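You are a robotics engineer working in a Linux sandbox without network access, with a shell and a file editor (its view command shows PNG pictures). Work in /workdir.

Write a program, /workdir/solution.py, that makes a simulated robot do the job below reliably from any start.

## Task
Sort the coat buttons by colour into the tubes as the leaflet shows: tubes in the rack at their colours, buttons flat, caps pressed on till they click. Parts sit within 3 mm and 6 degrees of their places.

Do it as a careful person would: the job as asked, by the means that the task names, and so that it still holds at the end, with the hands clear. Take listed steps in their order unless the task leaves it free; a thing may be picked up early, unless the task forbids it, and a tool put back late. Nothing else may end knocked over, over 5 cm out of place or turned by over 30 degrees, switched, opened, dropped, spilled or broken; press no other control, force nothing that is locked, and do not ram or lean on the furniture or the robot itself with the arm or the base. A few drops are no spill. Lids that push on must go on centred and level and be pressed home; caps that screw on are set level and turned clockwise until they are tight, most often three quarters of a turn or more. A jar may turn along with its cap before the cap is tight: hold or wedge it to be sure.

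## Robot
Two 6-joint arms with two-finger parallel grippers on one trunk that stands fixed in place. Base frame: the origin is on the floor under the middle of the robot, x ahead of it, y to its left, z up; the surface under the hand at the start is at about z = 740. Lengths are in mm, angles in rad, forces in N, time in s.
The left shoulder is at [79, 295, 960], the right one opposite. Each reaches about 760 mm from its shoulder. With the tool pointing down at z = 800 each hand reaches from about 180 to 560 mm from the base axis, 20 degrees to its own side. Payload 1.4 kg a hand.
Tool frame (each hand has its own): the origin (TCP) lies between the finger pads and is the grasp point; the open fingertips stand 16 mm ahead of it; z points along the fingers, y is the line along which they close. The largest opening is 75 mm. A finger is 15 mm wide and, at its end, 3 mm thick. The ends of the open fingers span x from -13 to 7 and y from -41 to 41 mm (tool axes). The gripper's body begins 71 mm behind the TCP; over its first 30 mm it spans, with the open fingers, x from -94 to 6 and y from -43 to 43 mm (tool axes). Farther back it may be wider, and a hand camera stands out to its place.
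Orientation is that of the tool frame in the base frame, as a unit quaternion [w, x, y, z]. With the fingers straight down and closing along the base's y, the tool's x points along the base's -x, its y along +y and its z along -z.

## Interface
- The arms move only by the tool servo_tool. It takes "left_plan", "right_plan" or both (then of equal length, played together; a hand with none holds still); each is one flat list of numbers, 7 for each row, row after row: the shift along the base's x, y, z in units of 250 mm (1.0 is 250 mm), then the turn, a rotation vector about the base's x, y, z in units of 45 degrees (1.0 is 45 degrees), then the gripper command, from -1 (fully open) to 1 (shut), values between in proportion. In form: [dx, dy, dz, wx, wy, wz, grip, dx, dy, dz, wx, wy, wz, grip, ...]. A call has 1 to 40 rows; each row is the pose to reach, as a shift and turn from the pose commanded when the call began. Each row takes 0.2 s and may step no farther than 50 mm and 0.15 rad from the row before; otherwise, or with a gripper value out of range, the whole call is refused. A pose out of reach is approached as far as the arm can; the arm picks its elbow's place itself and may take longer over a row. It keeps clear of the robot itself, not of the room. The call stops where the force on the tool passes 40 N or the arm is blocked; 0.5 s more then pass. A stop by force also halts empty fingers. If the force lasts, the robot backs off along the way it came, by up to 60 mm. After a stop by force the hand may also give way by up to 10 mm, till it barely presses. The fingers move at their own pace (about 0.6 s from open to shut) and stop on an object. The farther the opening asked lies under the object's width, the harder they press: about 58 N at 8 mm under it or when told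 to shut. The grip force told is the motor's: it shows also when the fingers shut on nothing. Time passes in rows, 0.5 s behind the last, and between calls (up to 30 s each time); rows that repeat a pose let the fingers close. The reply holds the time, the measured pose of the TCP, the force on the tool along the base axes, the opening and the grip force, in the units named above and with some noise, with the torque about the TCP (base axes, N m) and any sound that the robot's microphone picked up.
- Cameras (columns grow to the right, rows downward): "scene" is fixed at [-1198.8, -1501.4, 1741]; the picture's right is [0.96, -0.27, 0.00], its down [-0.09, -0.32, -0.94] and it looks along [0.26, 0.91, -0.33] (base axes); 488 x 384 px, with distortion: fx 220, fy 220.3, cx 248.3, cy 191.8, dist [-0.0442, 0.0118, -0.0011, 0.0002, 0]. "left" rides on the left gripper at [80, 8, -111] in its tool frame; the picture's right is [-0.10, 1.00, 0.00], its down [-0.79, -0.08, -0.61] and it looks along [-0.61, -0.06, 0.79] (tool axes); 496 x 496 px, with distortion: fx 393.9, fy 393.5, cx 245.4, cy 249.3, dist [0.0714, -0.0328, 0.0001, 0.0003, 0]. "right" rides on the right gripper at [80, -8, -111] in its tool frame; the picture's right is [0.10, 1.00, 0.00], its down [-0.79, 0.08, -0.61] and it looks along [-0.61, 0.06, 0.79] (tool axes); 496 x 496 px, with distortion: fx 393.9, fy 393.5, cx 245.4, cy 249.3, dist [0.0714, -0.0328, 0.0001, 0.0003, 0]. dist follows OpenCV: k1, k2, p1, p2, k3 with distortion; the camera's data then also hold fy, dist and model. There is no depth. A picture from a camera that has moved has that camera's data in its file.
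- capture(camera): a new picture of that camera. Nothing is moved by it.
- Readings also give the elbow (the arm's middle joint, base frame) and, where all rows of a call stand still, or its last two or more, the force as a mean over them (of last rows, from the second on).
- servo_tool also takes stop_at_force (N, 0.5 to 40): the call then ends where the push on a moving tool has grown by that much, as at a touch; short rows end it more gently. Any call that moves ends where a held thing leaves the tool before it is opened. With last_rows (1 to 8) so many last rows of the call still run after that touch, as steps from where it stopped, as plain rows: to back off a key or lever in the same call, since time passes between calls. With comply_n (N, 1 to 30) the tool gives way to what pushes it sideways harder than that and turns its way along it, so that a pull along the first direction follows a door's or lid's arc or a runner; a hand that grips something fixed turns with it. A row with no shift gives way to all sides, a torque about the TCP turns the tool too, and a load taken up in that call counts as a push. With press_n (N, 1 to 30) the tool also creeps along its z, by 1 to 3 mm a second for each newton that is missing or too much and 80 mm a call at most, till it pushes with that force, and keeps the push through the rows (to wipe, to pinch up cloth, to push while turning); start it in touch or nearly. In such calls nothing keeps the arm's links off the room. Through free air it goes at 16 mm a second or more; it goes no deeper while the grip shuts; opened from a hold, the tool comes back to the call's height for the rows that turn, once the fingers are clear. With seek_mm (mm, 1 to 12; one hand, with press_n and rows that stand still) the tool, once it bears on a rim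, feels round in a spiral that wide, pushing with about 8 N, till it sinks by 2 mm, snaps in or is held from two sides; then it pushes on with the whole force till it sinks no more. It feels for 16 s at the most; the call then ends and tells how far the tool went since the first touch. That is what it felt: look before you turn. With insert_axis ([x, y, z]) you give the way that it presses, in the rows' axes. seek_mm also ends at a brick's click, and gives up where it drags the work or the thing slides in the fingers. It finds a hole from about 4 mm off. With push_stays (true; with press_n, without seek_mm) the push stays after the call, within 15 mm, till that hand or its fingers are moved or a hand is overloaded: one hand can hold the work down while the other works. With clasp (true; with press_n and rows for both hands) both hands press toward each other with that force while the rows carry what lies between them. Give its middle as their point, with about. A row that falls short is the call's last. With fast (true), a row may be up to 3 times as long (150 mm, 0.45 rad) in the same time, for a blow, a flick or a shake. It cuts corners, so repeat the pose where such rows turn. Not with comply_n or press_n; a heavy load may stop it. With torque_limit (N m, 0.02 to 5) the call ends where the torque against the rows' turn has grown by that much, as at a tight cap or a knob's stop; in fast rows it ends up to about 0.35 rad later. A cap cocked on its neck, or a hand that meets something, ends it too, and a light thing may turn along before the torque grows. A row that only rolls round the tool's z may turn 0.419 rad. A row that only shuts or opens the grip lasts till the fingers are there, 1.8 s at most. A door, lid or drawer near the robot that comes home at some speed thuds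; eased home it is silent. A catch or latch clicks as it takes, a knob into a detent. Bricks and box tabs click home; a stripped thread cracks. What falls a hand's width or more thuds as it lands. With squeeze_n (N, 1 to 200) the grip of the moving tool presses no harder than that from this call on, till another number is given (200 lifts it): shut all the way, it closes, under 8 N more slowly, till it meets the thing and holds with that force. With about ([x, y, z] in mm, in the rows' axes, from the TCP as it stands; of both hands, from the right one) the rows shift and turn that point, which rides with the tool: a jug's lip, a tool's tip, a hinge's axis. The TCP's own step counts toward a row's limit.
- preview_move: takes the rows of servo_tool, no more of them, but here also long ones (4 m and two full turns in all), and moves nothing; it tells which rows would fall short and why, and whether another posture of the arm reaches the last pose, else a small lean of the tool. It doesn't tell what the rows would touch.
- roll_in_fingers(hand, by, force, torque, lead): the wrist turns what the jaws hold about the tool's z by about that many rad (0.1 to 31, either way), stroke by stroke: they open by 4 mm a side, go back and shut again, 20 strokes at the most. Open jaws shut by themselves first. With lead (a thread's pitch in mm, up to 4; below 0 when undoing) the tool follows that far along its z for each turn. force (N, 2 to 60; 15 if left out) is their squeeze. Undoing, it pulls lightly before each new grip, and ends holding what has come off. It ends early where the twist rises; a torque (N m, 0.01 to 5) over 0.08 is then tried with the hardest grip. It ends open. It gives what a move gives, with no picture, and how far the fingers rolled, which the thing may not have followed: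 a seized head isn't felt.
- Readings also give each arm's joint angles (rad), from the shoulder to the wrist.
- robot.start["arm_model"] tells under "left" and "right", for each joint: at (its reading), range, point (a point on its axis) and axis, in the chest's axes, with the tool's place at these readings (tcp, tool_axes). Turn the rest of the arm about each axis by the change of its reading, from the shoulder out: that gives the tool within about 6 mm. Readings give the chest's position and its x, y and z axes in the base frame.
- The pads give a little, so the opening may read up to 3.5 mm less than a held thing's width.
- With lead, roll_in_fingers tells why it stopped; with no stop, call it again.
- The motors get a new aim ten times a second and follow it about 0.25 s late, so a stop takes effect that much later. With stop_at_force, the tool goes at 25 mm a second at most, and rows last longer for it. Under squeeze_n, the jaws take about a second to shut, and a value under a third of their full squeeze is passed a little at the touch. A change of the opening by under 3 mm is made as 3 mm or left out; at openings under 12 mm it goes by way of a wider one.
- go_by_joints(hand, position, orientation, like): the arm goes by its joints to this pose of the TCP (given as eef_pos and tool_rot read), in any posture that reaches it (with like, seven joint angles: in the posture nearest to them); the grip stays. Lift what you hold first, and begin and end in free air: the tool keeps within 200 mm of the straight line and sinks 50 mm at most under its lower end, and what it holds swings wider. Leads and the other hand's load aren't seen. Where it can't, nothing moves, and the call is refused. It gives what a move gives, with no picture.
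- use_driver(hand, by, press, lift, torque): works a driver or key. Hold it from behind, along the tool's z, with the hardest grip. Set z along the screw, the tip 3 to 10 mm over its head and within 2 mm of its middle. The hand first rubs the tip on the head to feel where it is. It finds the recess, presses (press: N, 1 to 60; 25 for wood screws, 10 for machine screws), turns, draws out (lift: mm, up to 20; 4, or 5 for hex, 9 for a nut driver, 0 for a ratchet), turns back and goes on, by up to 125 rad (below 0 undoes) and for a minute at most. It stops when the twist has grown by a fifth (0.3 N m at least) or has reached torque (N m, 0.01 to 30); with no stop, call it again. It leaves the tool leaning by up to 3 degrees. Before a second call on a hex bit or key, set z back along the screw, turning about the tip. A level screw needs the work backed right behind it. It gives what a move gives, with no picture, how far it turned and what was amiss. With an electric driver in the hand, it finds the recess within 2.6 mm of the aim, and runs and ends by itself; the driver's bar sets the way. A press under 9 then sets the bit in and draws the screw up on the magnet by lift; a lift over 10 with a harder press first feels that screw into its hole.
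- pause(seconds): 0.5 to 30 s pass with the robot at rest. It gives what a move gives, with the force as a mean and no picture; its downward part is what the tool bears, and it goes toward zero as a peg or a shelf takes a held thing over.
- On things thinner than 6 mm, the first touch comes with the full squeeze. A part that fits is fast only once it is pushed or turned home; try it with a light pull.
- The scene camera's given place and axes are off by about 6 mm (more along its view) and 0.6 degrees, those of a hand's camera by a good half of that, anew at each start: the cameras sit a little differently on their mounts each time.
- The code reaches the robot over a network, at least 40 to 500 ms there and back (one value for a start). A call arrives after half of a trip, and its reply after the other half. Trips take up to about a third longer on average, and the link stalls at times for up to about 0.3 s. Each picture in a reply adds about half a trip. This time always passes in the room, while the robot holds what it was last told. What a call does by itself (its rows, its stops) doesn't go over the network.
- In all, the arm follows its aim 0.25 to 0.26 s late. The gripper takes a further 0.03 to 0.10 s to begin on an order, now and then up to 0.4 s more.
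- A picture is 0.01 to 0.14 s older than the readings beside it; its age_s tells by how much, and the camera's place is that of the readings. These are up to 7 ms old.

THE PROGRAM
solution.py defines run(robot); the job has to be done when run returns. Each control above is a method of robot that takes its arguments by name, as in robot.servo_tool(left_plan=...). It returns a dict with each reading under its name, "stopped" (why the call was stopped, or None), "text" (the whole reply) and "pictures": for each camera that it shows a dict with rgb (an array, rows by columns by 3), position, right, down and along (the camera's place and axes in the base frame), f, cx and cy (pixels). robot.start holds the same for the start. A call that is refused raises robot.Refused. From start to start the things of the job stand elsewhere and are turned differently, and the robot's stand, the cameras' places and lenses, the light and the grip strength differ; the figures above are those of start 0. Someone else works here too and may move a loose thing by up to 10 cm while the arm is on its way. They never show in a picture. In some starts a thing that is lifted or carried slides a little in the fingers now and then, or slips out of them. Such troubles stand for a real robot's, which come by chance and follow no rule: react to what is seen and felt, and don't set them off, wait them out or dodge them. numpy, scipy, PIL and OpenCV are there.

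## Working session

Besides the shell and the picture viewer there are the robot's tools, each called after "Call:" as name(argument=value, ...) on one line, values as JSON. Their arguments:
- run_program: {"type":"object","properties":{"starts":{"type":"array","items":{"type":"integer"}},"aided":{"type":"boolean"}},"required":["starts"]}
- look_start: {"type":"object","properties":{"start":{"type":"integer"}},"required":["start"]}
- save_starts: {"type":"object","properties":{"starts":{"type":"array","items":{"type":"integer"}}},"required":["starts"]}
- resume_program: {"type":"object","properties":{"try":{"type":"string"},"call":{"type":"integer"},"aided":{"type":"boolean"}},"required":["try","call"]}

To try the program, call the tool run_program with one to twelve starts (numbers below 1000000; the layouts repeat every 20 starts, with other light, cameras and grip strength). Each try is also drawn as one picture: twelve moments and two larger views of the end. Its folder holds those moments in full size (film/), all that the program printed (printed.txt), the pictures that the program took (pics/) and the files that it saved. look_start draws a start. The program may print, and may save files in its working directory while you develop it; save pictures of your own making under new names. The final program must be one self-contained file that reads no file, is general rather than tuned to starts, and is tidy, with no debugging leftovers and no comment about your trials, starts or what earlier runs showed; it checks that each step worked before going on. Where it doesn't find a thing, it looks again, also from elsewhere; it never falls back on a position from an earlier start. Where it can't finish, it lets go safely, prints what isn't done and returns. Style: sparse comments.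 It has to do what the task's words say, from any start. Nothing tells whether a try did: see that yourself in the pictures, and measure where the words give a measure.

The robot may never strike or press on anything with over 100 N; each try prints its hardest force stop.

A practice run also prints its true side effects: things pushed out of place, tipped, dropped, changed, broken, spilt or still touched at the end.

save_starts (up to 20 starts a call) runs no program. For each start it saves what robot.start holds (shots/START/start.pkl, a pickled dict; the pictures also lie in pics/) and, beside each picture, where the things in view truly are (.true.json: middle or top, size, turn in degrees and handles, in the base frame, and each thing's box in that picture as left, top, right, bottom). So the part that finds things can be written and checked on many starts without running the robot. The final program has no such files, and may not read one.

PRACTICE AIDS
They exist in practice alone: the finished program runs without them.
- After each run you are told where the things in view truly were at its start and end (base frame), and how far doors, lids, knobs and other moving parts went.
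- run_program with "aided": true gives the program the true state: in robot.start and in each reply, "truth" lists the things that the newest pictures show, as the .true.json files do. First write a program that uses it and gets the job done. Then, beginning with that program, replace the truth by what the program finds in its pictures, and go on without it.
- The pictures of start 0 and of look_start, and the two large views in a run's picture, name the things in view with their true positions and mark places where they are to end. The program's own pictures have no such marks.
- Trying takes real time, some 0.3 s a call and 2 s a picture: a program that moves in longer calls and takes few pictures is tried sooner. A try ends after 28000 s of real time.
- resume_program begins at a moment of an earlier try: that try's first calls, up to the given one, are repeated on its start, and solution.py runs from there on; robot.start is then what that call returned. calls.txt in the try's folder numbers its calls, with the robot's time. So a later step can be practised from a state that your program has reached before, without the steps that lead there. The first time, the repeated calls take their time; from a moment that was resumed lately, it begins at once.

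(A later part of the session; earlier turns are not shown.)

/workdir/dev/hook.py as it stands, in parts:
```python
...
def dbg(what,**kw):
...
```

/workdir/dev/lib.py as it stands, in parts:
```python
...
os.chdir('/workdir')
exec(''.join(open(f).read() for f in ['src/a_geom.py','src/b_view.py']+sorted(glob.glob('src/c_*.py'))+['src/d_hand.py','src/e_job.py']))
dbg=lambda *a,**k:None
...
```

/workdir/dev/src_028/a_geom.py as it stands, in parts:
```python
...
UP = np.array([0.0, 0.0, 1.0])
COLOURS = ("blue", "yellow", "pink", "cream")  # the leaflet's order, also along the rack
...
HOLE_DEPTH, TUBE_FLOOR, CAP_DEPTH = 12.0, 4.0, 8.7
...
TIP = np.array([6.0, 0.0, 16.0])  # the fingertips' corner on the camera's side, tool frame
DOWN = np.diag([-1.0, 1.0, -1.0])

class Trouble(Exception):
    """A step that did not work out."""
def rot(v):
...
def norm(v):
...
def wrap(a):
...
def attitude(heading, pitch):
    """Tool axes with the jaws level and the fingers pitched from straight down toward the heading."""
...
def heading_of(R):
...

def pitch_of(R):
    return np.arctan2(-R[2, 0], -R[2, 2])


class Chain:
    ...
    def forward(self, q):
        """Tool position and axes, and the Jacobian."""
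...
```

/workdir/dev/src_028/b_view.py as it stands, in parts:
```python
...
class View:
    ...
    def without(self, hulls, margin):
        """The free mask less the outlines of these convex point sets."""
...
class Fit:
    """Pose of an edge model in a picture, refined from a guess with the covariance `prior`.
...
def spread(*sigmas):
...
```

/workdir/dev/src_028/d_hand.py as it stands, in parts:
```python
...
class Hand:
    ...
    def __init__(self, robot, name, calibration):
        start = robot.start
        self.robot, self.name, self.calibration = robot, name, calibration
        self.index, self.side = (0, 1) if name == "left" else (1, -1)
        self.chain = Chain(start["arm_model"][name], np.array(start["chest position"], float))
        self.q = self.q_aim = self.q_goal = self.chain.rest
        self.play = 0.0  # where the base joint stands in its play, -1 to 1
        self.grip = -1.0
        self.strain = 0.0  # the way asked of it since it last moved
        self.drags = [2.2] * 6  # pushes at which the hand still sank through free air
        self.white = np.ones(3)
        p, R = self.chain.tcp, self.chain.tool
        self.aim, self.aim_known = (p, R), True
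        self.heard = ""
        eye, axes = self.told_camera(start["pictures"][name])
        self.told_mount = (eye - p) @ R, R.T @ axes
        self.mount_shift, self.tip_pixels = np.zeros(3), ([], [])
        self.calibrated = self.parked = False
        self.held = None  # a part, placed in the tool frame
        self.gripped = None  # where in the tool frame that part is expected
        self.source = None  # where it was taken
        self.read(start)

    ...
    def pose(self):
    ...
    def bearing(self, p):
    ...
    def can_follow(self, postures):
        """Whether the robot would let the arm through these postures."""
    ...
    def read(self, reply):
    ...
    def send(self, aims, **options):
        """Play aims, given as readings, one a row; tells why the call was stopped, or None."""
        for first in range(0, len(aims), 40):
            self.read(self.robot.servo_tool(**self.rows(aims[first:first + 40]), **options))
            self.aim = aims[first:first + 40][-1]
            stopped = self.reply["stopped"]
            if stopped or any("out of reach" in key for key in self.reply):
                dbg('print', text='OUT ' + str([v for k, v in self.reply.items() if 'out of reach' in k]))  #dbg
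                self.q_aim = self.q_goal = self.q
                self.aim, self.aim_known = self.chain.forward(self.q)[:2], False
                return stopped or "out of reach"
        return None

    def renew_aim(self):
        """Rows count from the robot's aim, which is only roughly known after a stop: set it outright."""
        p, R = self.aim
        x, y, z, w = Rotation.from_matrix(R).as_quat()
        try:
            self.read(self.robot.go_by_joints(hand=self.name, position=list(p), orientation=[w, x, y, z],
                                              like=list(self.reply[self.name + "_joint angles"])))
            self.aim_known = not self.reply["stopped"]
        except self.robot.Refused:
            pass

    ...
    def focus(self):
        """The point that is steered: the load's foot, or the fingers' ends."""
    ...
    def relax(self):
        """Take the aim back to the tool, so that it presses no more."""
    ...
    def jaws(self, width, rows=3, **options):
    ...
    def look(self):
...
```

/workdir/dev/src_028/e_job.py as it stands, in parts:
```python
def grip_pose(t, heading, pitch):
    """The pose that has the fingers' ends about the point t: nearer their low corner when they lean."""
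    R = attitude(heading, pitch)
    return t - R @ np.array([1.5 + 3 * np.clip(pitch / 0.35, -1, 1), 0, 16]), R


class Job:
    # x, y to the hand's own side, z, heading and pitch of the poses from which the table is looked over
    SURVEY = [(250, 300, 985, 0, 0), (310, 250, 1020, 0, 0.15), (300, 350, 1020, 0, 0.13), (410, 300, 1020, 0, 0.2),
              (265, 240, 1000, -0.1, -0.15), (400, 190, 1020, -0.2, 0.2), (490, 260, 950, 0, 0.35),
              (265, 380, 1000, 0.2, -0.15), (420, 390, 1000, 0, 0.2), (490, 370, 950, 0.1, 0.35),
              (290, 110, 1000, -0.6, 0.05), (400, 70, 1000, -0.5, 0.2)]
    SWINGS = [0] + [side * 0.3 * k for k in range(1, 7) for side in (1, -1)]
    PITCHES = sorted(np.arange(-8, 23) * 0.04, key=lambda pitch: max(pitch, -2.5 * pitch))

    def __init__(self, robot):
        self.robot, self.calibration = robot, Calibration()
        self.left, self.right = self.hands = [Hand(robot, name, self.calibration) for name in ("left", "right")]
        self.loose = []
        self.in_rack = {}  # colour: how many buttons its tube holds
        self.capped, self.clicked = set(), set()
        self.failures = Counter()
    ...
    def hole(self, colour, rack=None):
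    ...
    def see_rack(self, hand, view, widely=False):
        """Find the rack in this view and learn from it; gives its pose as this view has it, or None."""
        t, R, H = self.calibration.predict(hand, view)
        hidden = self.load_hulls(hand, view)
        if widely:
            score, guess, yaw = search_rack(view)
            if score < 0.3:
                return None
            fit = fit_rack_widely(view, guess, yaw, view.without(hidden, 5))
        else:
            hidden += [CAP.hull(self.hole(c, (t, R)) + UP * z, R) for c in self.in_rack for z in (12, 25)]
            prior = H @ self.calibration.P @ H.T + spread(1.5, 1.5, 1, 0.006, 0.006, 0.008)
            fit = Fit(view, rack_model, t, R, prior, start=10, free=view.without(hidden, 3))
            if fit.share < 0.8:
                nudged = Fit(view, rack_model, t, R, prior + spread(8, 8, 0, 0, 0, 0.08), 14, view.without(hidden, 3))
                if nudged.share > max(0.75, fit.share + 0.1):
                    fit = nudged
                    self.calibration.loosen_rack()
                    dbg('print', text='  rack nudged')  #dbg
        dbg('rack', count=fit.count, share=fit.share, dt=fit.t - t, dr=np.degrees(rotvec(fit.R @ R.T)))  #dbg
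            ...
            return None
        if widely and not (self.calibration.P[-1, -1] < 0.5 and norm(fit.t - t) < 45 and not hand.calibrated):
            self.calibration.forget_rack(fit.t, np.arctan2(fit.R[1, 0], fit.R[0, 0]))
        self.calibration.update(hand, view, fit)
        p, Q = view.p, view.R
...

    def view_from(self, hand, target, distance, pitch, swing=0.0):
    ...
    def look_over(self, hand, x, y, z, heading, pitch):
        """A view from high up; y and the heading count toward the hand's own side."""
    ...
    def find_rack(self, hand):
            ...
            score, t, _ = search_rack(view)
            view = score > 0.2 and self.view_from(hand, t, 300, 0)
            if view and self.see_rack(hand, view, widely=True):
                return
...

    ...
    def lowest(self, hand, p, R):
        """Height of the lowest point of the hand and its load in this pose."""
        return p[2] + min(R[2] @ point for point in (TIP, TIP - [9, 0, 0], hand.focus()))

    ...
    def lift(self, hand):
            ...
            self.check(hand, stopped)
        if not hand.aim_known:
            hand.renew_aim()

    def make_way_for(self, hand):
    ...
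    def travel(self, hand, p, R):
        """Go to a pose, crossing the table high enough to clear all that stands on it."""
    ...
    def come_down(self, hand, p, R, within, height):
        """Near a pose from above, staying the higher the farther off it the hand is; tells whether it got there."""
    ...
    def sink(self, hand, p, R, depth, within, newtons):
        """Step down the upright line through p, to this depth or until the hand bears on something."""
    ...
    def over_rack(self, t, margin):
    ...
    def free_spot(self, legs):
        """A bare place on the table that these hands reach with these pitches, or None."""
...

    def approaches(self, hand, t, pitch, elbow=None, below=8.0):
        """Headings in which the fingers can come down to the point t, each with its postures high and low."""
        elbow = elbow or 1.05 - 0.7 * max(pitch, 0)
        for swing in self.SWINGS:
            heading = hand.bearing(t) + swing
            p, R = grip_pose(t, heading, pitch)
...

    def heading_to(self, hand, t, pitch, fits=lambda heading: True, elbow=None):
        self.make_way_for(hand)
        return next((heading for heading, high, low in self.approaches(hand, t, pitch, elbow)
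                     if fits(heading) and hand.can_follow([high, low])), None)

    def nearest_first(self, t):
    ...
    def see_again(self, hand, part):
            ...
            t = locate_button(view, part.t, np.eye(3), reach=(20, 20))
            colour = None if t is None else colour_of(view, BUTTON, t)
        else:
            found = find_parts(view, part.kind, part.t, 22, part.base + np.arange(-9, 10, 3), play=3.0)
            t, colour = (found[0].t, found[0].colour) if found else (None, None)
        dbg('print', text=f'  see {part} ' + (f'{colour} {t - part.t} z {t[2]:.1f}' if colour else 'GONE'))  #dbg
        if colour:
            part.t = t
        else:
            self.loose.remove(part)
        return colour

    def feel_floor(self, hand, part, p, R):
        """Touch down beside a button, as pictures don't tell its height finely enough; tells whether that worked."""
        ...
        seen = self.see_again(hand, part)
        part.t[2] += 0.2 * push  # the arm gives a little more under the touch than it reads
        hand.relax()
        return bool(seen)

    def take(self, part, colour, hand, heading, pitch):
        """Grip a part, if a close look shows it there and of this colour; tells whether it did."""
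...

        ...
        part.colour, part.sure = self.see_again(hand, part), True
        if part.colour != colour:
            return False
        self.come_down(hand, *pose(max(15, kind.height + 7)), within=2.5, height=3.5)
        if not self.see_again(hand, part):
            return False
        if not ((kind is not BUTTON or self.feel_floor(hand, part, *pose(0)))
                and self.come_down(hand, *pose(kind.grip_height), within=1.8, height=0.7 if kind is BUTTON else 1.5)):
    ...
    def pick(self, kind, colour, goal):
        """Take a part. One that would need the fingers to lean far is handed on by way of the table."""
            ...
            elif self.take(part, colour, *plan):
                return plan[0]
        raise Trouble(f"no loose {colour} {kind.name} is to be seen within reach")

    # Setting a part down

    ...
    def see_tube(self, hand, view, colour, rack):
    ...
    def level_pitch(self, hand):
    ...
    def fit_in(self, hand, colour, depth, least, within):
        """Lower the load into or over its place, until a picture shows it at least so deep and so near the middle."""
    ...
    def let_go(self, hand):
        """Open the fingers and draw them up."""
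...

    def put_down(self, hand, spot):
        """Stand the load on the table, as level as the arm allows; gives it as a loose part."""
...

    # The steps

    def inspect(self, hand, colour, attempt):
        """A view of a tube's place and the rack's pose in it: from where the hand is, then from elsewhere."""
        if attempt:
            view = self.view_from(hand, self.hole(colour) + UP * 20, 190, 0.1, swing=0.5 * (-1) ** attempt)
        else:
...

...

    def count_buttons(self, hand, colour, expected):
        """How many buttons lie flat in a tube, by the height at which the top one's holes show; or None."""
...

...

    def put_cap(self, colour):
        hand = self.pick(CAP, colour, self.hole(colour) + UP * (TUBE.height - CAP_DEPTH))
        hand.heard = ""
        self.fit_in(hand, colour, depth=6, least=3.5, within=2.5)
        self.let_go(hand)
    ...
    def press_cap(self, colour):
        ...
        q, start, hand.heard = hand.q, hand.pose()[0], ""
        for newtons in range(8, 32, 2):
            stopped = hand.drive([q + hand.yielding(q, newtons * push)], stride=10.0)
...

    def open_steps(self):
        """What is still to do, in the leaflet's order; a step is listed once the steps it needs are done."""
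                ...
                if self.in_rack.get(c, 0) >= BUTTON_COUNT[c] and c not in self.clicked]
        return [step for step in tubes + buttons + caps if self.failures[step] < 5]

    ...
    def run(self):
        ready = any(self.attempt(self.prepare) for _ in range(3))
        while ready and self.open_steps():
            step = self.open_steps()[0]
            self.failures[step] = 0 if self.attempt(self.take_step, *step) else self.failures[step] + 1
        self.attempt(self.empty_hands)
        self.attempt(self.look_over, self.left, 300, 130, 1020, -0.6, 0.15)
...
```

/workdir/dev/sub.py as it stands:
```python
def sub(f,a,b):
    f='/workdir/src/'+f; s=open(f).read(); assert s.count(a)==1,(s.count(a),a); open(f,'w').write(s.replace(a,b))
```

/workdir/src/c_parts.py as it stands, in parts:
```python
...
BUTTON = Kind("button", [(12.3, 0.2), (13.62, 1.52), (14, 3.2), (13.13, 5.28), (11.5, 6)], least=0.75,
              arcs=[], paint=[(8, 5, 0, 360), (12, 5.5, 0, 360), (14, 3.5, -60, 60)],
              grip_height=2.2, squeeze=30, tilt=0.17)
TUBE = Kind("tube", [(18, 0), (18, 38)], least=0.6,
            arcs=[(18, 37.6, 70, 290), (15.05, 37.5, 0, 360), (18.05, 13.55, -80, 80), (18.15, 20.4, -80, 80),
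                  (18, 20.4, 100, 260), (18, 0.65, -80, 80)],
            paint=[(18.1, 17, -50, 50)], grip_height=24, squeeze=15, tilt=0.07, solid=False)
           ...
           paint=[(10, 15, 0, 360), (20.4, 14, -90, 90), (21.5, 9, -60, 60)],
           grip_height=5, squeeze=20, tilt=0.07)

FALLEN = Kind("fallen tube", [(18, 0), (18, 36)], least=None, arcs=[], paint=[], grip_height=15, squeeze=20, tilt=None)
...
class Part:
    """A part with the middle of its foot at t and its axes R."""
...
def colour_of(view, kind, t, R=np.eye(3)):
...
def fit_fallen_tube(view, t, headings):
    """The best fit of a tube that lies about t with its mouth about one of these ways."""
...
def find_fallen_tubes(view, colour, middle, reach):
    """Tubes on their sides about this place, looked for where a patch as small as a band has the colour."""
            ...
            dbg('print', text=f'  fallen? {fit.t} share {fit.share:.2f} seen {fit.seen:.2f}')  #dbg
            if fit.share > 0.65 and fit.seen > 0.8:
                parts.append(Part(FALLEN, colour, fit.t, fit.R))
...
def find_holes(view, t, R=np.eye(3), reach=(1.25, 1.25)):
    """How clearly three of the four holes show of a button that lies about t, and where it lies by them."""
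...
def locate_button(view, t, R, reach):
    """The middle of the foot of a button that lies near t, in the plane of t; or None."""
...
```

View /workdir/dev/m0.png

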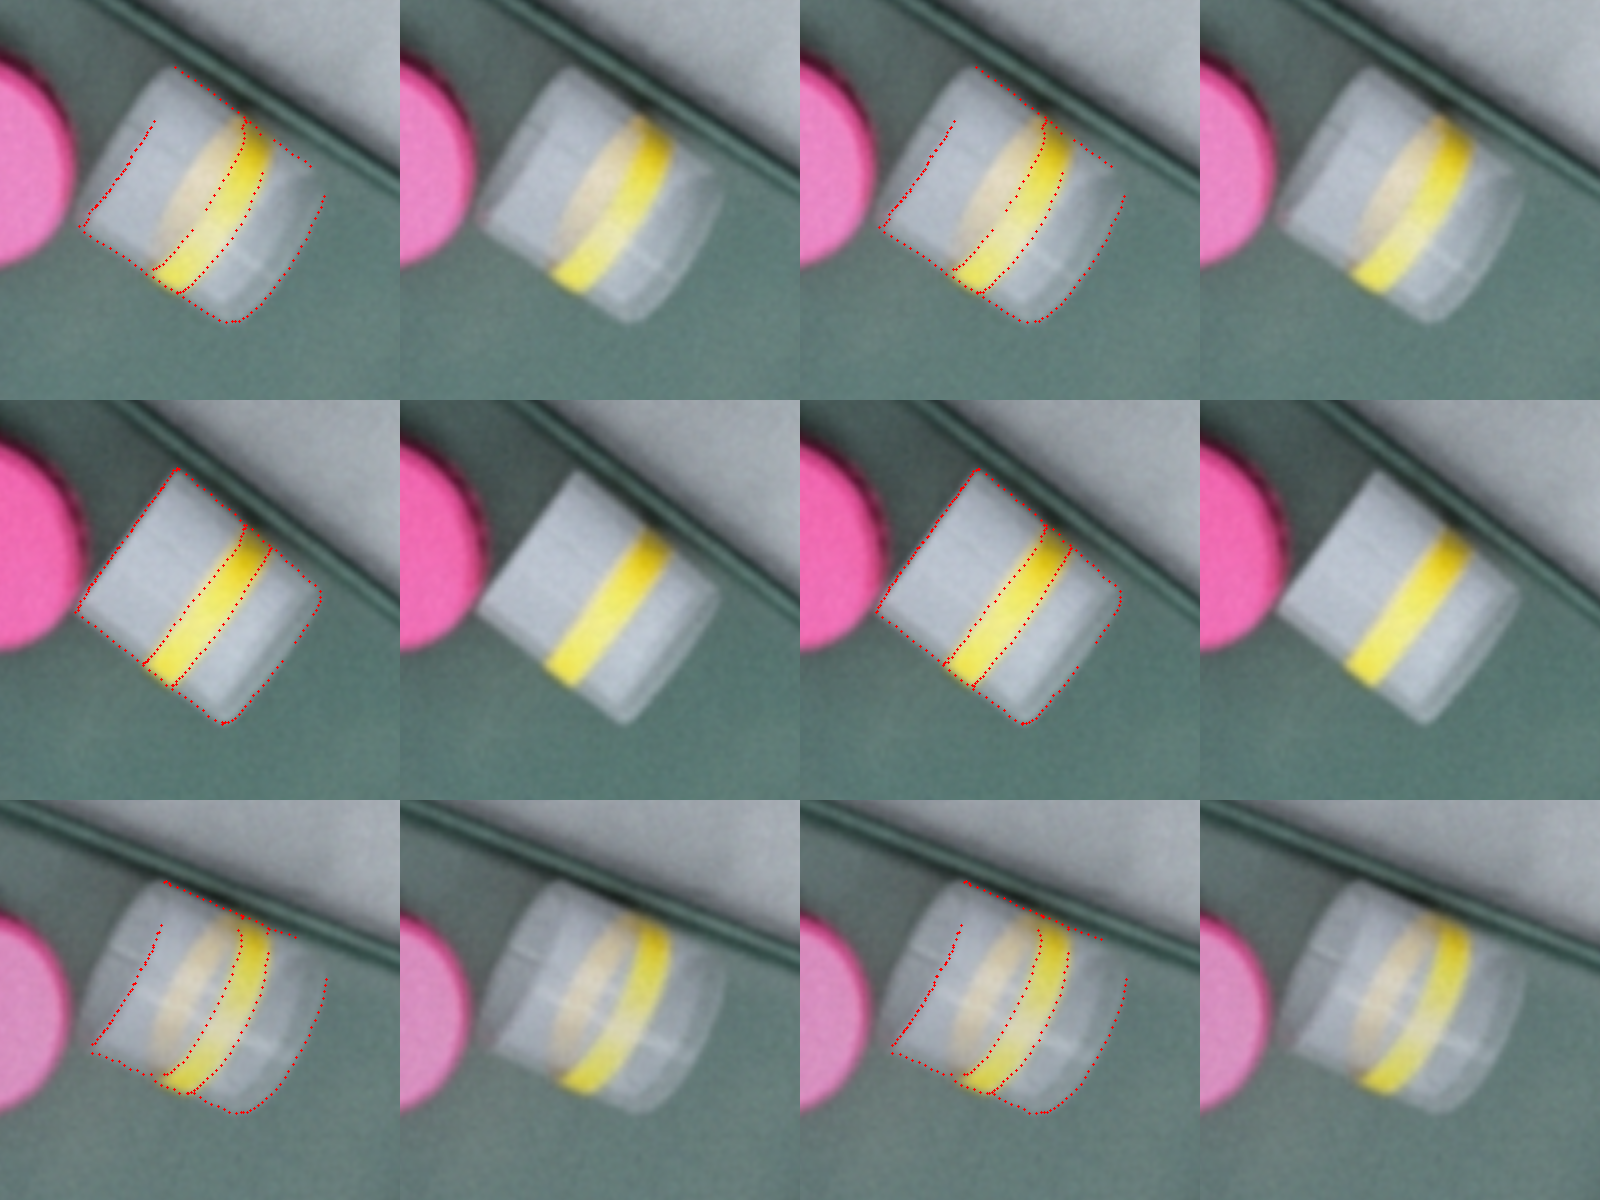

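```bash
cd /workdir && python3 - <<'EOF'
exec(open('dev/sub.py').read())
c,d,e='c_parts.py','d_hand.py','e_job.py'
sub(c,"fit.share > 0.65 and fit.seen > 0.8","fit.share > 0.7 and fit.seen > 0.8")
sub('a_geom.py','''def pitch_of(R):''','''def yaw_of(R):
    return np.arctan2(R[1, 0], R[0, 0])


def pitch_of(R):''')
# aim drift
sub(d,"self.aim, self.aim_known = (p, R), True","self.aim, self.aim_age = (p, R), 0")
sub(d,'''            self.aim = aims[first:first + 40][-1]
''','''            self.aim = aims[first:first + 40][-1]
            self.aim_age += len(aims[first:first + 40])
''')
sub(d,"self.aim, self.aim_known = self.chain.forward(self.q)[:2], False","self.aim, self.aim_age = self.chain.forward(self.q)[:2], np.inf")
sub(d,'"""Rows count from the robot\'s aim, which is only roughly known after a stop: set it outright."""','"""Rows count from the robot\'s aim, which drifts and is only roughly known after a stop: set it outright."""')
sub(d,'self.aim_known = not self.reply["stopped"]','self.aim_age = np.inf if self.reply["stopped"] else 0')
sub(e,"if not hand.aim_known:","if hand.aim_age > 120:")
# rack
sub(e,"prior + spread(8, 8, 0, 0, 0, 0.08), 14, view.without(hidden, 3))","prior + spread(8, 8, 3, 0.02, 0.02, 0.08), 14, free)")
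sub(e,'''            fit = Fit(view, rack_model, t, R, prior, start=10, free=view.without(hidden, 3))
''','''            free = view.without(hidden, 3)
            fit = Fit(view, rack_model, t, R, prior, start=10, free=free)
''')
sub(e,"np.arctan2(fit.R[1, 0], fit.R[0, 0]))","yaw_of(fit.R))")
sub(e,'''            view = score > 0.2 and self.view_from(hand, t, 300, 0)
''','''            if score < 0.5 or not hand.calibrated:
                view = score > 0.2 and self.view_from(hand, t, 300, 0)
''')
# headings
sub(e,'''    def approaches(self, hand, t, pitch, elbow=None, below=8.0):''','''    def approaches(self, hand, t, pitch, elbow=None, below=8.0, swings=SWINGS):''')
sub(e,"        for swing in self.SWINGS:\n","        for swing in swings:\n")
sub(e,'''    def heading_to(self, hand, t, pitch, fits=lambda heading: True, elbow=None):
        self.make_way_for(hand)
        return next((heading for heading, high, low in self.approaches(hand, t, pitch, elbow)
                     if fits(heading) and hand.can_follow([high, low])), None)
''','''    def heading_to(self, hand, t, pitch, fits=lambda heading: True, **options):
        for heading, high, low in self.approaches(hand, t, pitch, **options):
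            if fits(heading):
                self.make_way_for(hand)
                if hand.can_follow([high, low]):
                    return heading
        return None
''')
sub(e,'''            colour = None if t is None else colour_of(view, BUTTON, t)
''','''            colour = None if t is None else colour_of(view, BUTTON, t)
        elif part.kind is FALLEN:
            fit = fit_fallen_tube(view, part.t, yaw_of(part.R) + np.array([0, -0.3, 0.3]))
            dbg('print', text=f'  fallen share {fit.share:.2f} yaw {np.degrees(yaw_of(fit.R)):.0f}')  #dbg
            t, part.R, colour = fit.t, fit.R, part.colour if fit.share > 0.55 else None
''')
sub(e,'''        part.t[2] += 0.2 * push  # the arm gives a little more under the touch than it reads
''','''        # Under the touch the arm gives a little more than it reads.
        part.t += push * rot(UP * heading_of(R)) @ [1.2 * np.sin(pitch_of(R)), 0, 0.2]
''')
old=open('src/e_job.py').read(); a=old.index("        if not ((kind is not BUTTON or self.feel_floor"); b=old.index("        self.loose.remove(part)\n        p, R = hand.pose()")
new='''        if not ((kind is not BUTTON or self.feel_floor(hand, part, *pose(0))) and self.grip(hand, part, heading, pitch)):
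            hand.relax()
            part.blocked = part.blocked[-1:] + [heading]
            raise Trouble(f"the fingers did not get hold of the {part}")
'''
s=old[:a]+new+old[b:]
s=s.replace('''    def take(self, part, colour, hand, heading, pitch):''','''    def lies_well(self, hand, button, tolerance):
        """Whether a gripped button has its widest ring on the pads, and its foot clear of the fingers' ends."""
        p, R = hand.pose()
        t = locate_button(hand.look(), button.t, np.eye(3), reach=(8, 8))
        button.t = button.t if t is None else t
        x, _, z = (button.t + UP * 3.2 - p) @ R - TIP
        clearance = self.lowest(hand, p, R) - button.t[2]
        dbg('print', text=f'  lies x {x:.1f} z {z:.1f} clearance {clearance:.1f}')  #dbg
        return -9 < x < tolerance and z < tolerance and clearance > 1.1 - tolerance

    def grip(self, hand, part, heading, pitch):
        """Shut the fingers on a part, and anew if they hold it poorly; tells whether they have it."""
        kind = part.kind
        for attempt in range(4):
            p, R = grip_pose(part.t + UP * kind.grip_height, heading, pitch)
            if not self.come_down(hand, p, R, within=1.8, height=0.7 if kind is BUTTON else 1.5):
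                break
            hand.jaws(0, rows=6, squeeze_n=kind.squeeze)
            dbg('print', text=f'  grip miss {hand.miss(p, R) @ rot(UP * heading)} width {hand.width}')  #dbg
            spans = -4.5 < hand.width - 2 * kind.radius < 1.5
            if spans and (kind is not BUTTON or self.lies_well(hand, part, 0.2 + 0.25 * attempt)):
                return True
            hand.jaws(2 * kind.radius + 12)
            if not spans:
                break
        return False

    def take(self, part, colour, hand, heading, pitch):''')
s=s.replace('''        if part.colour != colour:
            return False
''','''        if part.colour != colour or (kind is FALLEN and abs(np.sin(yaw_of(part.R) - heading)) > 0.25):
            return False
''')
s=s.replace('''                return plan[0]
        raise Trouble(f"no loose''','''                return plan[0]
        if kind is TUBE and self.stand_up(colour):
            raise Trouble(f"the {colour} tube had fallen over")
        raise Trouble(f"no loose''')
a=s.index("    def put_down(self, hand, spot):"); b=s.index("    # The steps")
s=s[:a]+'''    def set_down(self, hand, spot, R):
        """Lower the load on to the table in this attitude and let go; gives where its foot came to be."""
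        p = spot - R @ hand.held.t
        self.travel(hand, p + UP * 35, R)
        self.come_down(hand, p + UP * 10, R, within=4.0, height=4.0)
        miss = self.sink(hand, p, R, depth=12, within=5.0, newtons=2.0)
        hand.relax()
        self.let_go(hand)
        return spot + miss * [1, 1, 0]

    def put_down(self, hand, spot, swings=SWINGS):
        """Stand the load on the table, as level as the arm allows; gives it as a loose part."""
        self.lift(hand)
        held, level = hand.held, self.level_pitch(hand)
        for pitch in sorted([level] + self.PITCHES, key=lambda pitch: abs(pitch - level)):
            heading = self.heading_to(hand, spot + UP * held.kind.grip_height, pitch, elbow=0.35, swings=swings)
            if heading is not None:
                R = attitude(heading, pitch)
                part = Part(held.kind, held.colour, self.set_down(hand, spot, R), rot(UP * yaw_of(R @ held.R)))
                part.sure, part.sightings = True, 2
                self.loose.insert(0, part)
                return part
        raise Trouble(f"the {held} can't be put down")

    # A tube that has fallen over

    def find_fallen(self, colour):
        for hand in self.hands[::-1]:
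            for x, y, z, heading, pitch in self.SURVEY:
                view = self.look_over(hand, x, y, z, heading, pitch)
                for tube in find_fallen_tubes(view, colour, view.p + rot(UP * hand.side * heading) @ [220, 0, 0], 230):
                    if not self.over_rack(tube.t, 5) and all(norm((tube.t - part.t)[:2]) > 20 for part in self.loose
                                                             if part.kind is TUBE and part.sightings > 1):
                        return tube
        return None

    def plan_fallen(self, tube):
        """A grip across the tube: with the fingers leaning back and its mouth ahead if it can be, else any."""
        middle = tube.t + UP * FALLEN.grip_height
        for pitch, turn in [(self.BACK, 0)] + [(pitch, turn) for pitch in self.PITCHES for turn in (0, np.pi)]:
            for hand in self.nearest_first(middle):
                swing = wrap(yaw_of(tube.R) + turn - hand.bearing(middle))
                heading = self.heading_to(hand, middle, pitch, elbow=0.5, swings=[swing])
                if heading is not None:
                    return hand, heading, pitch
        return None

    def stand_up(self, colour):
        """Tip a fallen tube on to its foot by swinging the fingers forward; if need be, move and turn it first."""
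        tube = self.find_fallen(colour)
        self.loose += [tube] if tube else []
        for _ in range(5):
            plan = tube in self.loose and self.plan_fallen(tube)
            if not plan:
                break
            hand, heading, pitch = plan
            spot = self.free_spot([(hand, self.BACK), (hand, self.FORWARD)])
            spot = tube.t if spot is None else spot
            dbg('print', text=f'stand up {tube.t} yaw {np.degrees(yaw_of(tube.R)):.0f} spot {spot}')  #dbg
            if not self.take(tube, colour, *plan):
                continue
            self.lift(hand)
            mouth_ahead = np.cos(yaw_of(tube.R) - heading) > 0
            heading = self.heading_to(hand, spot + UP * 24, self.FORWARD, elbow=0.35)
            if mouth_ahead and pitch <= self.BACK and heading is not None:
                hand.held.t = hand.held.t - hand.held.R[:, 0] * TUBE.height / 2
                self.set_down(hand, spot, attitude(heading, self.FORWARD))
                return True
            hand.held.R = hand.held.R @ rot(UP * (0 if mouth_ahead else np.pi))
            tube = self.put_down(hand, spot, self.SWINGS[::1 if mouth_ahead else -1])
        self.loose = [part for part in self.loose if part.kind is not FALLEN]
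        return False

'''+s[b:]
s=s.replace('''    PITCHES = sorted(''','''    BACK, FORWARD = -0.28, 0.74  # pitches between which a lying tube is tipped past its balance
    PITCHES = sorted(''')
s=s.replace("self.hole(colour) + UP * 20, 190, 0.1, swing","self.hole(colour) + UP * 20, 190, 0.4, swing")
a=s.index("    def count_buttons("); b=s.index("    def put_cap(")
s=s[:a]+'''    def has_landed(self, hand, colour, attempts):
        """Whether one more button lies flat in a tube, by the height at which holes show; None if that is unclear."""
        before = self.in_rack[colour]
        for attempt in attempts:
            view, rack = self.inspect(hand, colour, attempt)
            if rack:
                floor = self.see_tube(hand, view, colour, rack).t + UP * TUBE_FLOOR
                old, new = (find_holes(view, floor + UP * BUTTON.height * k)[0] * (k >= 0) for k in (before - 1, before))
                dbg('print', text=f'  count {before + 1} {np.array([old, new]) * 100} attempt {attempt}')  #dbg
                dbg('truth', near=self.hole(colour))  #dbg
                if new > max(0.09, old * (1.2 if attempt else 0.7)):
                    return True
                if attempt and old > max(0.12, 1.5 * new):
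                    return False
        return None

    def put_button(self, colour):
        hand = self.pick(BUTTON, colour, self.hole(colour) + UP * TUBE.height)
        try:
            self.fit_in(hand, colour, depth=4, least=-1.5, within=1.7)
        except Trouble:
            if hand.held or not self.has_landed(hand, colour, range(1, 4)):
                raise
        else:
            self.let_go(hand)
            landed = self.has_landed(hand, colour, range(4))
            if landed is False:
                raise Trouble(f"a {colour} button did not land in its tube")
            if landed is None:
                self.doubts.append(f"a {colour} button was not seen lying flat in its tube")
        self.in_rack[colour] += 1

'''+s[b:]
open('src/e_job.py','w').write(s)
EOF
grep -n "def inspect" -A12 src/e_job.py
```

```text
619:    def inspect(self, hand, colour, attempt):
620-        """A view of a tube's place and the rack's pose in it: from where the hand is, then from elsewhere."""
621-        if attempt:
622-            view = self.view_from(hand, self.hole(colour) + UP * 20, 190, 0.4, swing=0.5 * (-1) ** attempt)
623-        else:
624-            view = hand.look()
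625-        rack = view and self.see_rack(hand, view)
626-        if view and not rack:
627-            self.find_rack(hand)
628-        return view, rack
629-
630-    def put_tube(self, colour):
631-        hand = self.pick(TUBE, colour, self.hole(colour))
```

```bash
cd /workdir && python3 - <<'EOF'
exec(open('dev/sub.py').read())
c,d,e='c_parts.py','d_hand.py','e_job.py'
sub(e,'''    """The pose that has the fingers' ends about the point t: nearer their low corner when they lean."""
    R = attitude(heading, pitch)
    return t - R @ np.array([1.5 + 3 * np.clip(pitch / 0.35, -1, 1), 0, 16]), R
''','''    """The pose that has the fingers' ends about the point t, with their low corner at its height."""
    R = attitude(heading, pitch)
    p = t - R @ np.array([1.5 + 3 * np.clip(pitch / 0.35, -1, 1), 0, 16])
    return np.r_[p[:2], t[2] - min(CORNERS @ R[2])], R
''')
sub('a_geom.py','DOWN = np.diag','CORNERS = np.array([TIP, TIP - [9, 0, 0]])\nDOWN = np.diag')
sub(e,"return p[2] + min(R[2] @ point for point in (TIP, TIP - [9, 0, 0], hand.focus()))","return p[2] + min(*CORNERS @ R[2], hand.focus() @ R[2])")
sub(c,"grip_height=2.2","grip_height=1.9")
sub(c,"grip_height=5,","grip_height=4.6,")
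sub(e,"self.fit_in(hand, colour, depth=6, least=3.5, within=2.5)","self.fit_in(hand, colour, depth=6, least=3.5, within=4.0)")
sub(e,"for newtons in range(8, 32, 2):","for newtons in range(8, min(38, 31 + 2 * self.failures[self.press_cap, colour]), 2):")
sub(e,'''    def open_steps(self):''','''    def open_steps(self, patience):''')
sub(e,"if self.failures[step] < 5]","if self.failures[step] < patience]")
sub(e,'''        while ready and self.open_steps():
            step = self.open_steps()[0]
            self.failures[step] = 0 if self.attempt(self.take_step, *step) else self.failures[step] + 1
''','''        for patience in (5, 7):
            while ready and self.open_steps(patience):
                step = self.open_steps(patience)[0]
                self.failures[step] = 0 if self.attempt(self.take_step, *step) else self.failures[step] + 1
''')
EOF
cat dev/e10.py; cat > dev/e11.py <<'EOF'

_put_tube = Job.put_tube
TOPPLED = set()
def put_tube(self, colour):
    if colour not in TOPPLED:
        TOPPLED.add(colour)
        hand = self.pick(TUBE, colour, self.hole(colour))
        level = self.level_pitch(hand)
        k = COLOURS.index(colour)
        spot = self.free_spot([(hand, 0.3)]) if k % 2 else None
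        spot = hand.source if spot is None else spot
        self.lift(hand)
        for swing in ([0, 1.2, -1.2, 0.6][k], 0.6, -0.6, 0):
            pitch = level + 1.0
            heading = self.heading_to(hand, spot + UP * 60, pitch, elbow=0.35, swings=[swing])
            if heading is not None:
                R = attitude(heading, pitch); p = spot + UP * 40 - R @ hand.held.t
                self.travel(hand, p, R); self.come_down(hand, p, R, 4, 4)
                self.let_go(hand)
                raise Trouble("toppled on purpose")
        raise Trouble("could not topple")
    _put_tube(self, colour)
Job.put_tube = put_tube
_open = Job.open_steps
Job.open_steps = lambda self, patience: [s for s in _open(self, 4) if s[0].__name__ == 'put_tube']
EOF
dev/mk.sh dev/e11.py
```

```text
_open = Job.open_steps
Job.open_steps = lambda s: [x for x in _open(s) if x[0].__name__ != 'put_cap']
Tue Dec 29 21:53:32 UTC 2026
```

Call:
run_program(starts=[23,28], aided=true)

```text
start 23: the program ran to its end; ended at 1258 s after 1056 calls; force stops 0; side effects: none; picture: runs/029_start23/film.png
truly, at the start (base frame, mm): tube rack middle [326.0, -89.0, 752.0], turned 161.0 degrees; blue-banded tube middle [466.0, -366.0, 763.0], turned -100.0 degrees; coat button middle [358.0, 197.0, 747.0], turned -37.0 degrees; coat button middle [444.0, 141.0, 747.0], turned -88.0 degrees; coat button middle [298.0, 89.0, 747.0], turned -89.0 degrees; yellow-banded tube middle [324.0, -340.0, 763.0], turned -100.0 degrees; coat button middle [478.0, 197.0, 747.0], turned -46.0 degrees; coat button middle [329.0, 142.0, 747.0], turned -50.0 degrees; coat button middle [416.0, 83.0, 747.0], turned -10.0 degrees; pink-banded tube middle [537.0, -379.0, 763.0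], turned -100.0 degrees; coat button middle [304.0, 200.0, 747.0], turned -36.0 degrees; coat button middle [385.0, 143.0, 747.0], turned -46.0 degrees; coat button middle [469.0, 84.0, 747.0], turned -48.0 degrees; cream-banded tube middle [395.0, -353.0, 763.0], turned -100.0 degrees; coat button middle [420.0, 197.0, 747.0], turned -70.0 degrees; coat button middle [357.0, 84.0, 747.0], turned -91.0 degrees
truly, at the end (base frame, mm): tube rack middle [326.0, -89.0, 752.0], turned 161.0 degrees; blue-banded tube middle [472.0, -341.0, 762.0], turned 81.0 degrees; coat button middle [358.0, 197.0, 747.0], turned -37.0 degrees; coat button middle [444.0, 141.0, 747.0], turned -88.0 degrees; coat button middle [298.0, 89.0, 747.0], turned -89.0 degrees; yellow-banded tube middle [355.0, -107.0, 771.0], turned -56.0 degrees; coat button middle [478.0, 197.0, 747.0], turned -46.0 degrees; coat button middle [329.0, 142.0, 747.0], turned -50.0 degrees; coat button middle [416.0, 83.0, 747.0], turned -10.0 degrees; pink-banded tube middle [293.0, -85.0, 771.0], turned -48.0 degrees; coat button middle [385.0, 143.0, 747.0], turned -46.0 degrees; coat button middle [469.0, 84.0, 747.0], turned -48.0 degrees; cream-banded tube middle [230.0, -63.0, 771.0], turned -32.0 degrees; coat button middle [420.0, 197.0, 747.0], turned -70.0 degrees; coat button middle [357.0, 84.0, 747.0], turned -91.0 degrees; tube cap middle [382.0, -423.0, 751.0], turned -100.0 degrees

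start 28: the program ran to its end; ended at 1324 s after 784 calls; force stops 0; side effects: none; picture: runs/029_start28/film.png
truly, at the start (base frame, mm): tube rack middle [345.0, 8.0, 752.0], turned 170.0 degrees; blue-banded tube middle [466.0, -174.0, 763.0], turned -82.0 degrees; coat button middle [323.0, 337.0, 747.0], turned -37.0 degrees; coat button middle [410.0, 281.0, 747.0], turned -88.0 degrees; yellow-banded tube middle [324.0, -194.0, 763.0], turned -82.0 degrees; coat button middle [443.0, 338.0, 747.0], turned -45.0 degrees; coat button middle [294.0, 282.0, 747.0], turned -50.0 degrees; coat button middle [382.0, 224.0, 747.0], turned -9.0 degrees; coat button middle [351.0, 283.0, 747.0], turned -46.0 degrees; coat button middle [435.0, 225.0, 747.0], turned -47.0 degrees; cream-banded tube middle [395.0, -184.0, 763.0], turned -82.0 degrees; coat button middle [385.0, 338.0, 747.0], turned -70.0 degrees; coat button middle [323.0, 224.0, 747.0], turned -91.0 degrees; tube cap middle [405.0, -254.0, 751.0], turned -82.0 degrees; tube cap middle [548.0, -234.0, 751.0], turned -82.0 degrees; tube cap middle [334.0, -265.0, 751.0], turned -82.0 degrees
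truly, at the end (base frame, mm): tube rack middle [344.0, 8.0, 752.0], turned 170.0 degrees; blue-banded tube middle [440.0, -15.0, 771.0], turned -64.0 degrees; coat button middle [410.0, 281.0, 747.0], turned -88.0 degrees; yellow-banded tube middle [376.0, -4.0, 771.0], turned 87.0 degrees; coat button middle [382.0, 224.0, 747.0], turned -9.0 degrees; pink-banded tube middle [311.0, 7.0, 771.0], turned -48.0 degrees; coat button middle [435.0, 225.0, 747.0], turned -47.0 degrees; cream-banded tube middle [300.0, -128.0, 758.0], turned -9.0 degrees; tube cap middle [406.0, -256.0, 751.0], turned -81.0 degrees; tube cap middle [548.0, -234.0, 751.0], turned -81.0 degrees; tube cap middle [335.0, -267.0, 751.0], turned -81.0 degrees; tube cap middle [477.0, -245.0, 751.0], turned -81.0 degrees; coat button tray middle [352.0, 282.0, 746.0], turned -92.0 degrees; leaflet middle [627.0, 114.0, 873.0], turned -90.0 degrees; tube tray middle [436.0, -216.0, 746.0], turned -81.0 degrees
```

```bash
cd /workdir; for s in 23 28; do echo == $s; grep -E "PRINT|STOP|HEARD|stand up| pick |fallen share|TRUTH|GONE|fallen\?.*share 0\.[6-9]" runs/029_start$s/dbg.txt | sed 's/PRINT Trouble: //' | cut -c1-130 | head -75; done
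```

```text
== 23
[71] pick blue tube right pitch 0 swing 0.0
[88] toppled on purpose
[144]   fallen? [ 427.3 -391.9  742.7] share 0.86 seen 1.00
[153] stand up [ 427.3 -391.9  742.7] yaw -155 spot [ 427.3 -391.9  742.7]
[153] pick blue fallen tube right pitch 0 swing 0.7
[156]   fallen share 0.85 yaw -155
[159]   fallen share 0.83 yaw -155
[195] stand up [ 427.4 -391.1  742.7] yaw 63 spot [ 427.4 -391.1  742.7]
[195] pick blue fallen tube right pitch 0 swing -1.8
[198]   fallen share 0.85 yaw 63
[201]   fallen share 0.84 yaw 63
[235] stand up [ 427.2 -391.3  742.7] yaw 63 spot [ 427.2 -391.3  742.7]
[235] pick blue fallen tube right pitch 0 swing 1.3
[238]   fallen share 0.96 yaw 62
[241]   fallen share 0.94 yaw 62
[274] stand up [ 427.3 -390.9  742.7] yaw -14 spot [ 427.3 -390.9  742.7]
[274] pick blue fallen tube right pitch 0 swing -0.0
[277]   fallen share 0.13 yaw -28
[277]   see blue fallen tube GONE
[277] no loose blue tube is to be seen within reach
[334]   fallen? [ 453.9 -374.3  743.6] share 0.76 seen 1.00
[343] stand up [ 453.9 -374.3  743.6] yaw -9 spot [ 453.9 -374.3  743.6]
[343] pick blue fallen tube right pitch 0 swing 0.0
[346]   fallen share 0.75 yaw -9
[349]   fallen share 0.82 yaw -9
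[382] stand up [ 453.3 -374.4  743.6] yaw -11 spot [ 453.3 -374.4  743.6]
[382] pick blue fallen tube right pitch 0 swing -0.0
[385]   fallen share 0.73 yaw -10
[388]   fallen share 0.81 yaw -10
[420] stand up [ 453.5 -374.2  743.6] yaw -11 spot [ 453.5 -374.2  743.6]
[420] pick blue fallen tube right pitch 0 swing 0.0
[423]   fallen share 0.80 yaw -10
[426]   fallen share 0.82 yaw -10
[461] stand up [ 453.8 -374.9  743.6] yaw -11 spot [ 453.8 -374.9  743.6]
[461] pick blue fallen tube right pitch 0 swing 0.0
[464]   fallen share 0.76 yaw -11
[469]   fallen share 0.79 yaw -11
[502] stand up [ 454.0 -375.5  743.6] yaw -10 spot [ 454.0 -375.5  743.6]
[502] pick blue fallen tube right pitch 0 swing 0.0
[505]   fallen share 0.23 yaw -28
[505]   see blue fallen tube GONE
[505] no loose blue tube is to be seen within reach
[562]   fallen? [ 461.5 -359.8  743.9] share 0.77 seen 1.00
[571] stand up [ 461.5 -359.8  743.9] yaw -11 spot [ 461.5 -359.8  743.9]
[571] pick blue fallen tube right pitch 0 swing -0.0
[574]   fallen share 0.78 yaw -11
[577]   fallen share 0.81 yaw -12
[608] stand up [ 461.6 -359.5  743.9] yaw -8 spot [ 461.6 -359.5  743.9]
[608] pick blue fallen tube right pitch 0 swing 0.0
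[611]   fallen share 0.77 yaw -9
[614]   fallen share 0.79 yaw -9
[647] stand up [ 462.3 -359.7  743.9] yaw -9 spot [ 462.3 -359.7  743.9]
[647] pick blue fallen tube right pitch 0 swing -0.0
[650]   fallen share 0.77 yaw -9
[654]   fallen share 0.84 yaw -9
[690] stand up [ 464.1 -360.6  743.9] yaw -8 spot [ 464.1 -360.6  743.9]
[690] pick blue fallen tube right pitch 0 swing 0.0
[693]   fallen share 0.76 yaw -9
[696]   fallen share 0.82 yaw -9
[728] stand up [ 464.6 -360.1  743.9] yaw -8 spot [ 464.6 -360.1  743.9]
[728] pick blue fallen tube right pitch 0 swing 0.0
[731]   fallen share 0.77 yaw -9
[734]   fallen share 0.79 yaw -9
[758] no loose blue tube is to be seen within reach
[760] pick yellow tube right pitch 0 swing 0.0
[783] could not topple
[809] pick yellow tube right pitch 0 swing 0.0
[847]   TRUTH tube 355 -107 771 t0
[849] pick pink tube right pitch 7 swing 0.0
[862] could not topple
[890] pick pink tube right pitch 9 swing 0.0
[928]   TRUTH tube 293 -85 771 t0
[930] pick cream tube right pitch 0 swing 0.0
[943] could not topple
[970] pick cream tube right pitch 0 swing 0.0
== 28
[62] pick blue tube right pitch 9 swing 0.0
[74] could not topple
[94] pick blue tube right pitch 9 swing 0.0
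[150]   TRUTH tube 440 -15 771 t0
[152] pick yellow tube right pitch 2 swing 0.0
[170] toppled on purpose
[172] pick cream tube right pitch 2 swing 0.0
[232]   fallen? [ 349.5 -125.9  743.0] share 0.74 seen 1.00
[241] stand up [ 349.5 -125.9  743.0] yaw -74 spot [ 349.5 -125.9  743.0]
[241] pick yellow fallen tube right pitch -16 swing -1.8
[244]   fallen share 0.68 yaw -74
[247]   fallen share 0.69 yaw -74
[276] the yellow tube had fallen over
[303] pick cream tube right pitch 2 swing 0.0
[335]   TRUTH tube 376 -4 771 t0
[337] pick pink tube right pitch 14 swing 0.0
[348] could not topple
[369] pick pink tube right pitch 0 swing 0.0
[408]   TRUTH tube 311 7 771 t0
[410] pick cream tube right pitch 0 swing 0.0
[428] toppled on purpose
[528]   fallen? [ 320.9 -117.3  744.7] share 0.76 seen 0.79
[531] no loose cream tube is to be seen within reach
[631]   fallen? [ 321.4 -118.8  743.2] share 0.73 seen 0.87
[642] stand up [ 321.4 -118.8  743.2] yaw -97 spot [ 321.4 -118.8  743.2]
[642] pick cream fallen tube right pitch 0 swing 0.8
[645]   fallen share 0.77 yaw -97
[648]   fallen share 0.85 yaw -97
[656] the fingers did not get hold of the cream fallen tube
[756]   fallen? [ 318.0 -118.5  743.8] share 0.74 seen 0.96
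[768] stand up [ 318.0 -118.5  743.8] yaw -98 spot [ 318.0 -118.5  743.8]
[768] pick cream fallen tube right pitch 0 swing 0.8
[771]   fallen share 0.78 yaw -97
[774]   fallen share 0.84 yaw -97
[780] the fingers did not get hold of the cream fallen tube
[784] PRINT Not done: the cream tube is not in the rack; the blue tube has 0 of its 3 buttons; the yellow tube has 0 of its 3 butt
```

```bash
cd /workdir; sh(){ grep -n "" runs/$1/dbg.txt | awk -F'[][]' -v a=$2 -v b=$3 '($2>=a && $2<=b)' | cut -c1-230 | sed 's/^[0-9]*://'; }; sh 029_start23 145 236 | grep -v "fallen?"; sh 029_start28 642 656; python3 dev/show.py 330 4 029_start23:147 029_start23:151 029_start23:198 029_start23:277 029_start28:247 029_start28:303 029_start28:631 029_start28:648
```

```text
[153] stand up [ 427.3 -391.9  742.7] yaw -155 spot [ 427.3 -391.9  742.7]
[153] pick blue fallen tube right pitch 0 swing 0.7
[156]   fallen share 0.85 yaw -155
[156]   see blue fallen tube blue [-6.0  1.2 -0.3] z 742.5
[159]   fallen share 0.83 yaw -155
[159]   see blue fallen tube blue [-0.2  0.2  0.1] z 742.5
[163]   grip miss [-1.2  1.6 -2.5] width 35.4
[181]     sink 12.5 10.4 8.4 5.9 3.3 3.0 0.7 -0.4 -0.6 -1.2 -1.2 | xy [-0.7 -0.3] worst [1.3 0.6] N 5.0
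[185]     preview right hand would fall short: row 1, 2 (row 1: joint 6 at its end (1 is at the shoulder); short by 15.0 mm and 2.81 rad; another posture of the arm rea
[186]     preview right hand would fall short: row 1, 2 (row 1: joint 6 at its end (1 is at the shoulder); short by 13.0 mm and 2.793 rad; another posture of the arm re
[195] stand up [ 427.4 -391.1  742.7] yaw 63 spot [ 427.4 -391.1  742.7]
[195] pick blue fallen tube right pitch 0 swing -1.8
[198]   fallen share 0.85 yaw 63
[198]   see blue fallen tube blue [-1.9  3.9 -0.5] z 742.2
[201]   fallen share 0.84 yaw 63
[201]   see blue fallen tube blue [0.1 0.3 0.1] z 742.3
[205]   grip miss [-1.5 -2.8 -3.2] width 35.1
[222]     sink 12.9 10.7 7.7 4.0 3.2 1.6 -0.6 -0.8 -1.1 -1.1 | xy [ 0.2 -0.0] worst [0.3 0.2] N 4.5
[226]     preview right hand would fall short: row 1, 2 (row 1: joint 6 at its end (1 is at the shoulder); short by 14.0 mm and 2.793 rad; another posture of the arm re
[235] stand up [ 427.2 -391.3  742.7] yaw 63 spot [ 427.2 -391.3  742.7]
[235] pick blue fallen tube right pitch 0 swing 1.3
[642] stand up [ 321.4 -118.8  743.2] yaw -97 spot [ 321.4 -118.8  743.2]
[642] pick cream fallen tube right pitch 0 swing 0.8
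[645]   fallen share 0.77 yaw -97
[645]   see cream fallen tube cream [ 1.2 -6.1 -2.4] z 740.8
[648]   fallen share 0.85 yaw -97
[648]   see cream fallen tube cream [ 0.4 -0.2 -0.5] z 740.3
[654]   grip miss [-0.0 -0.1 -0.3] width 31.2
[656] PRINT Trouble: the fingers did not get hold of the cream fallen tube
```

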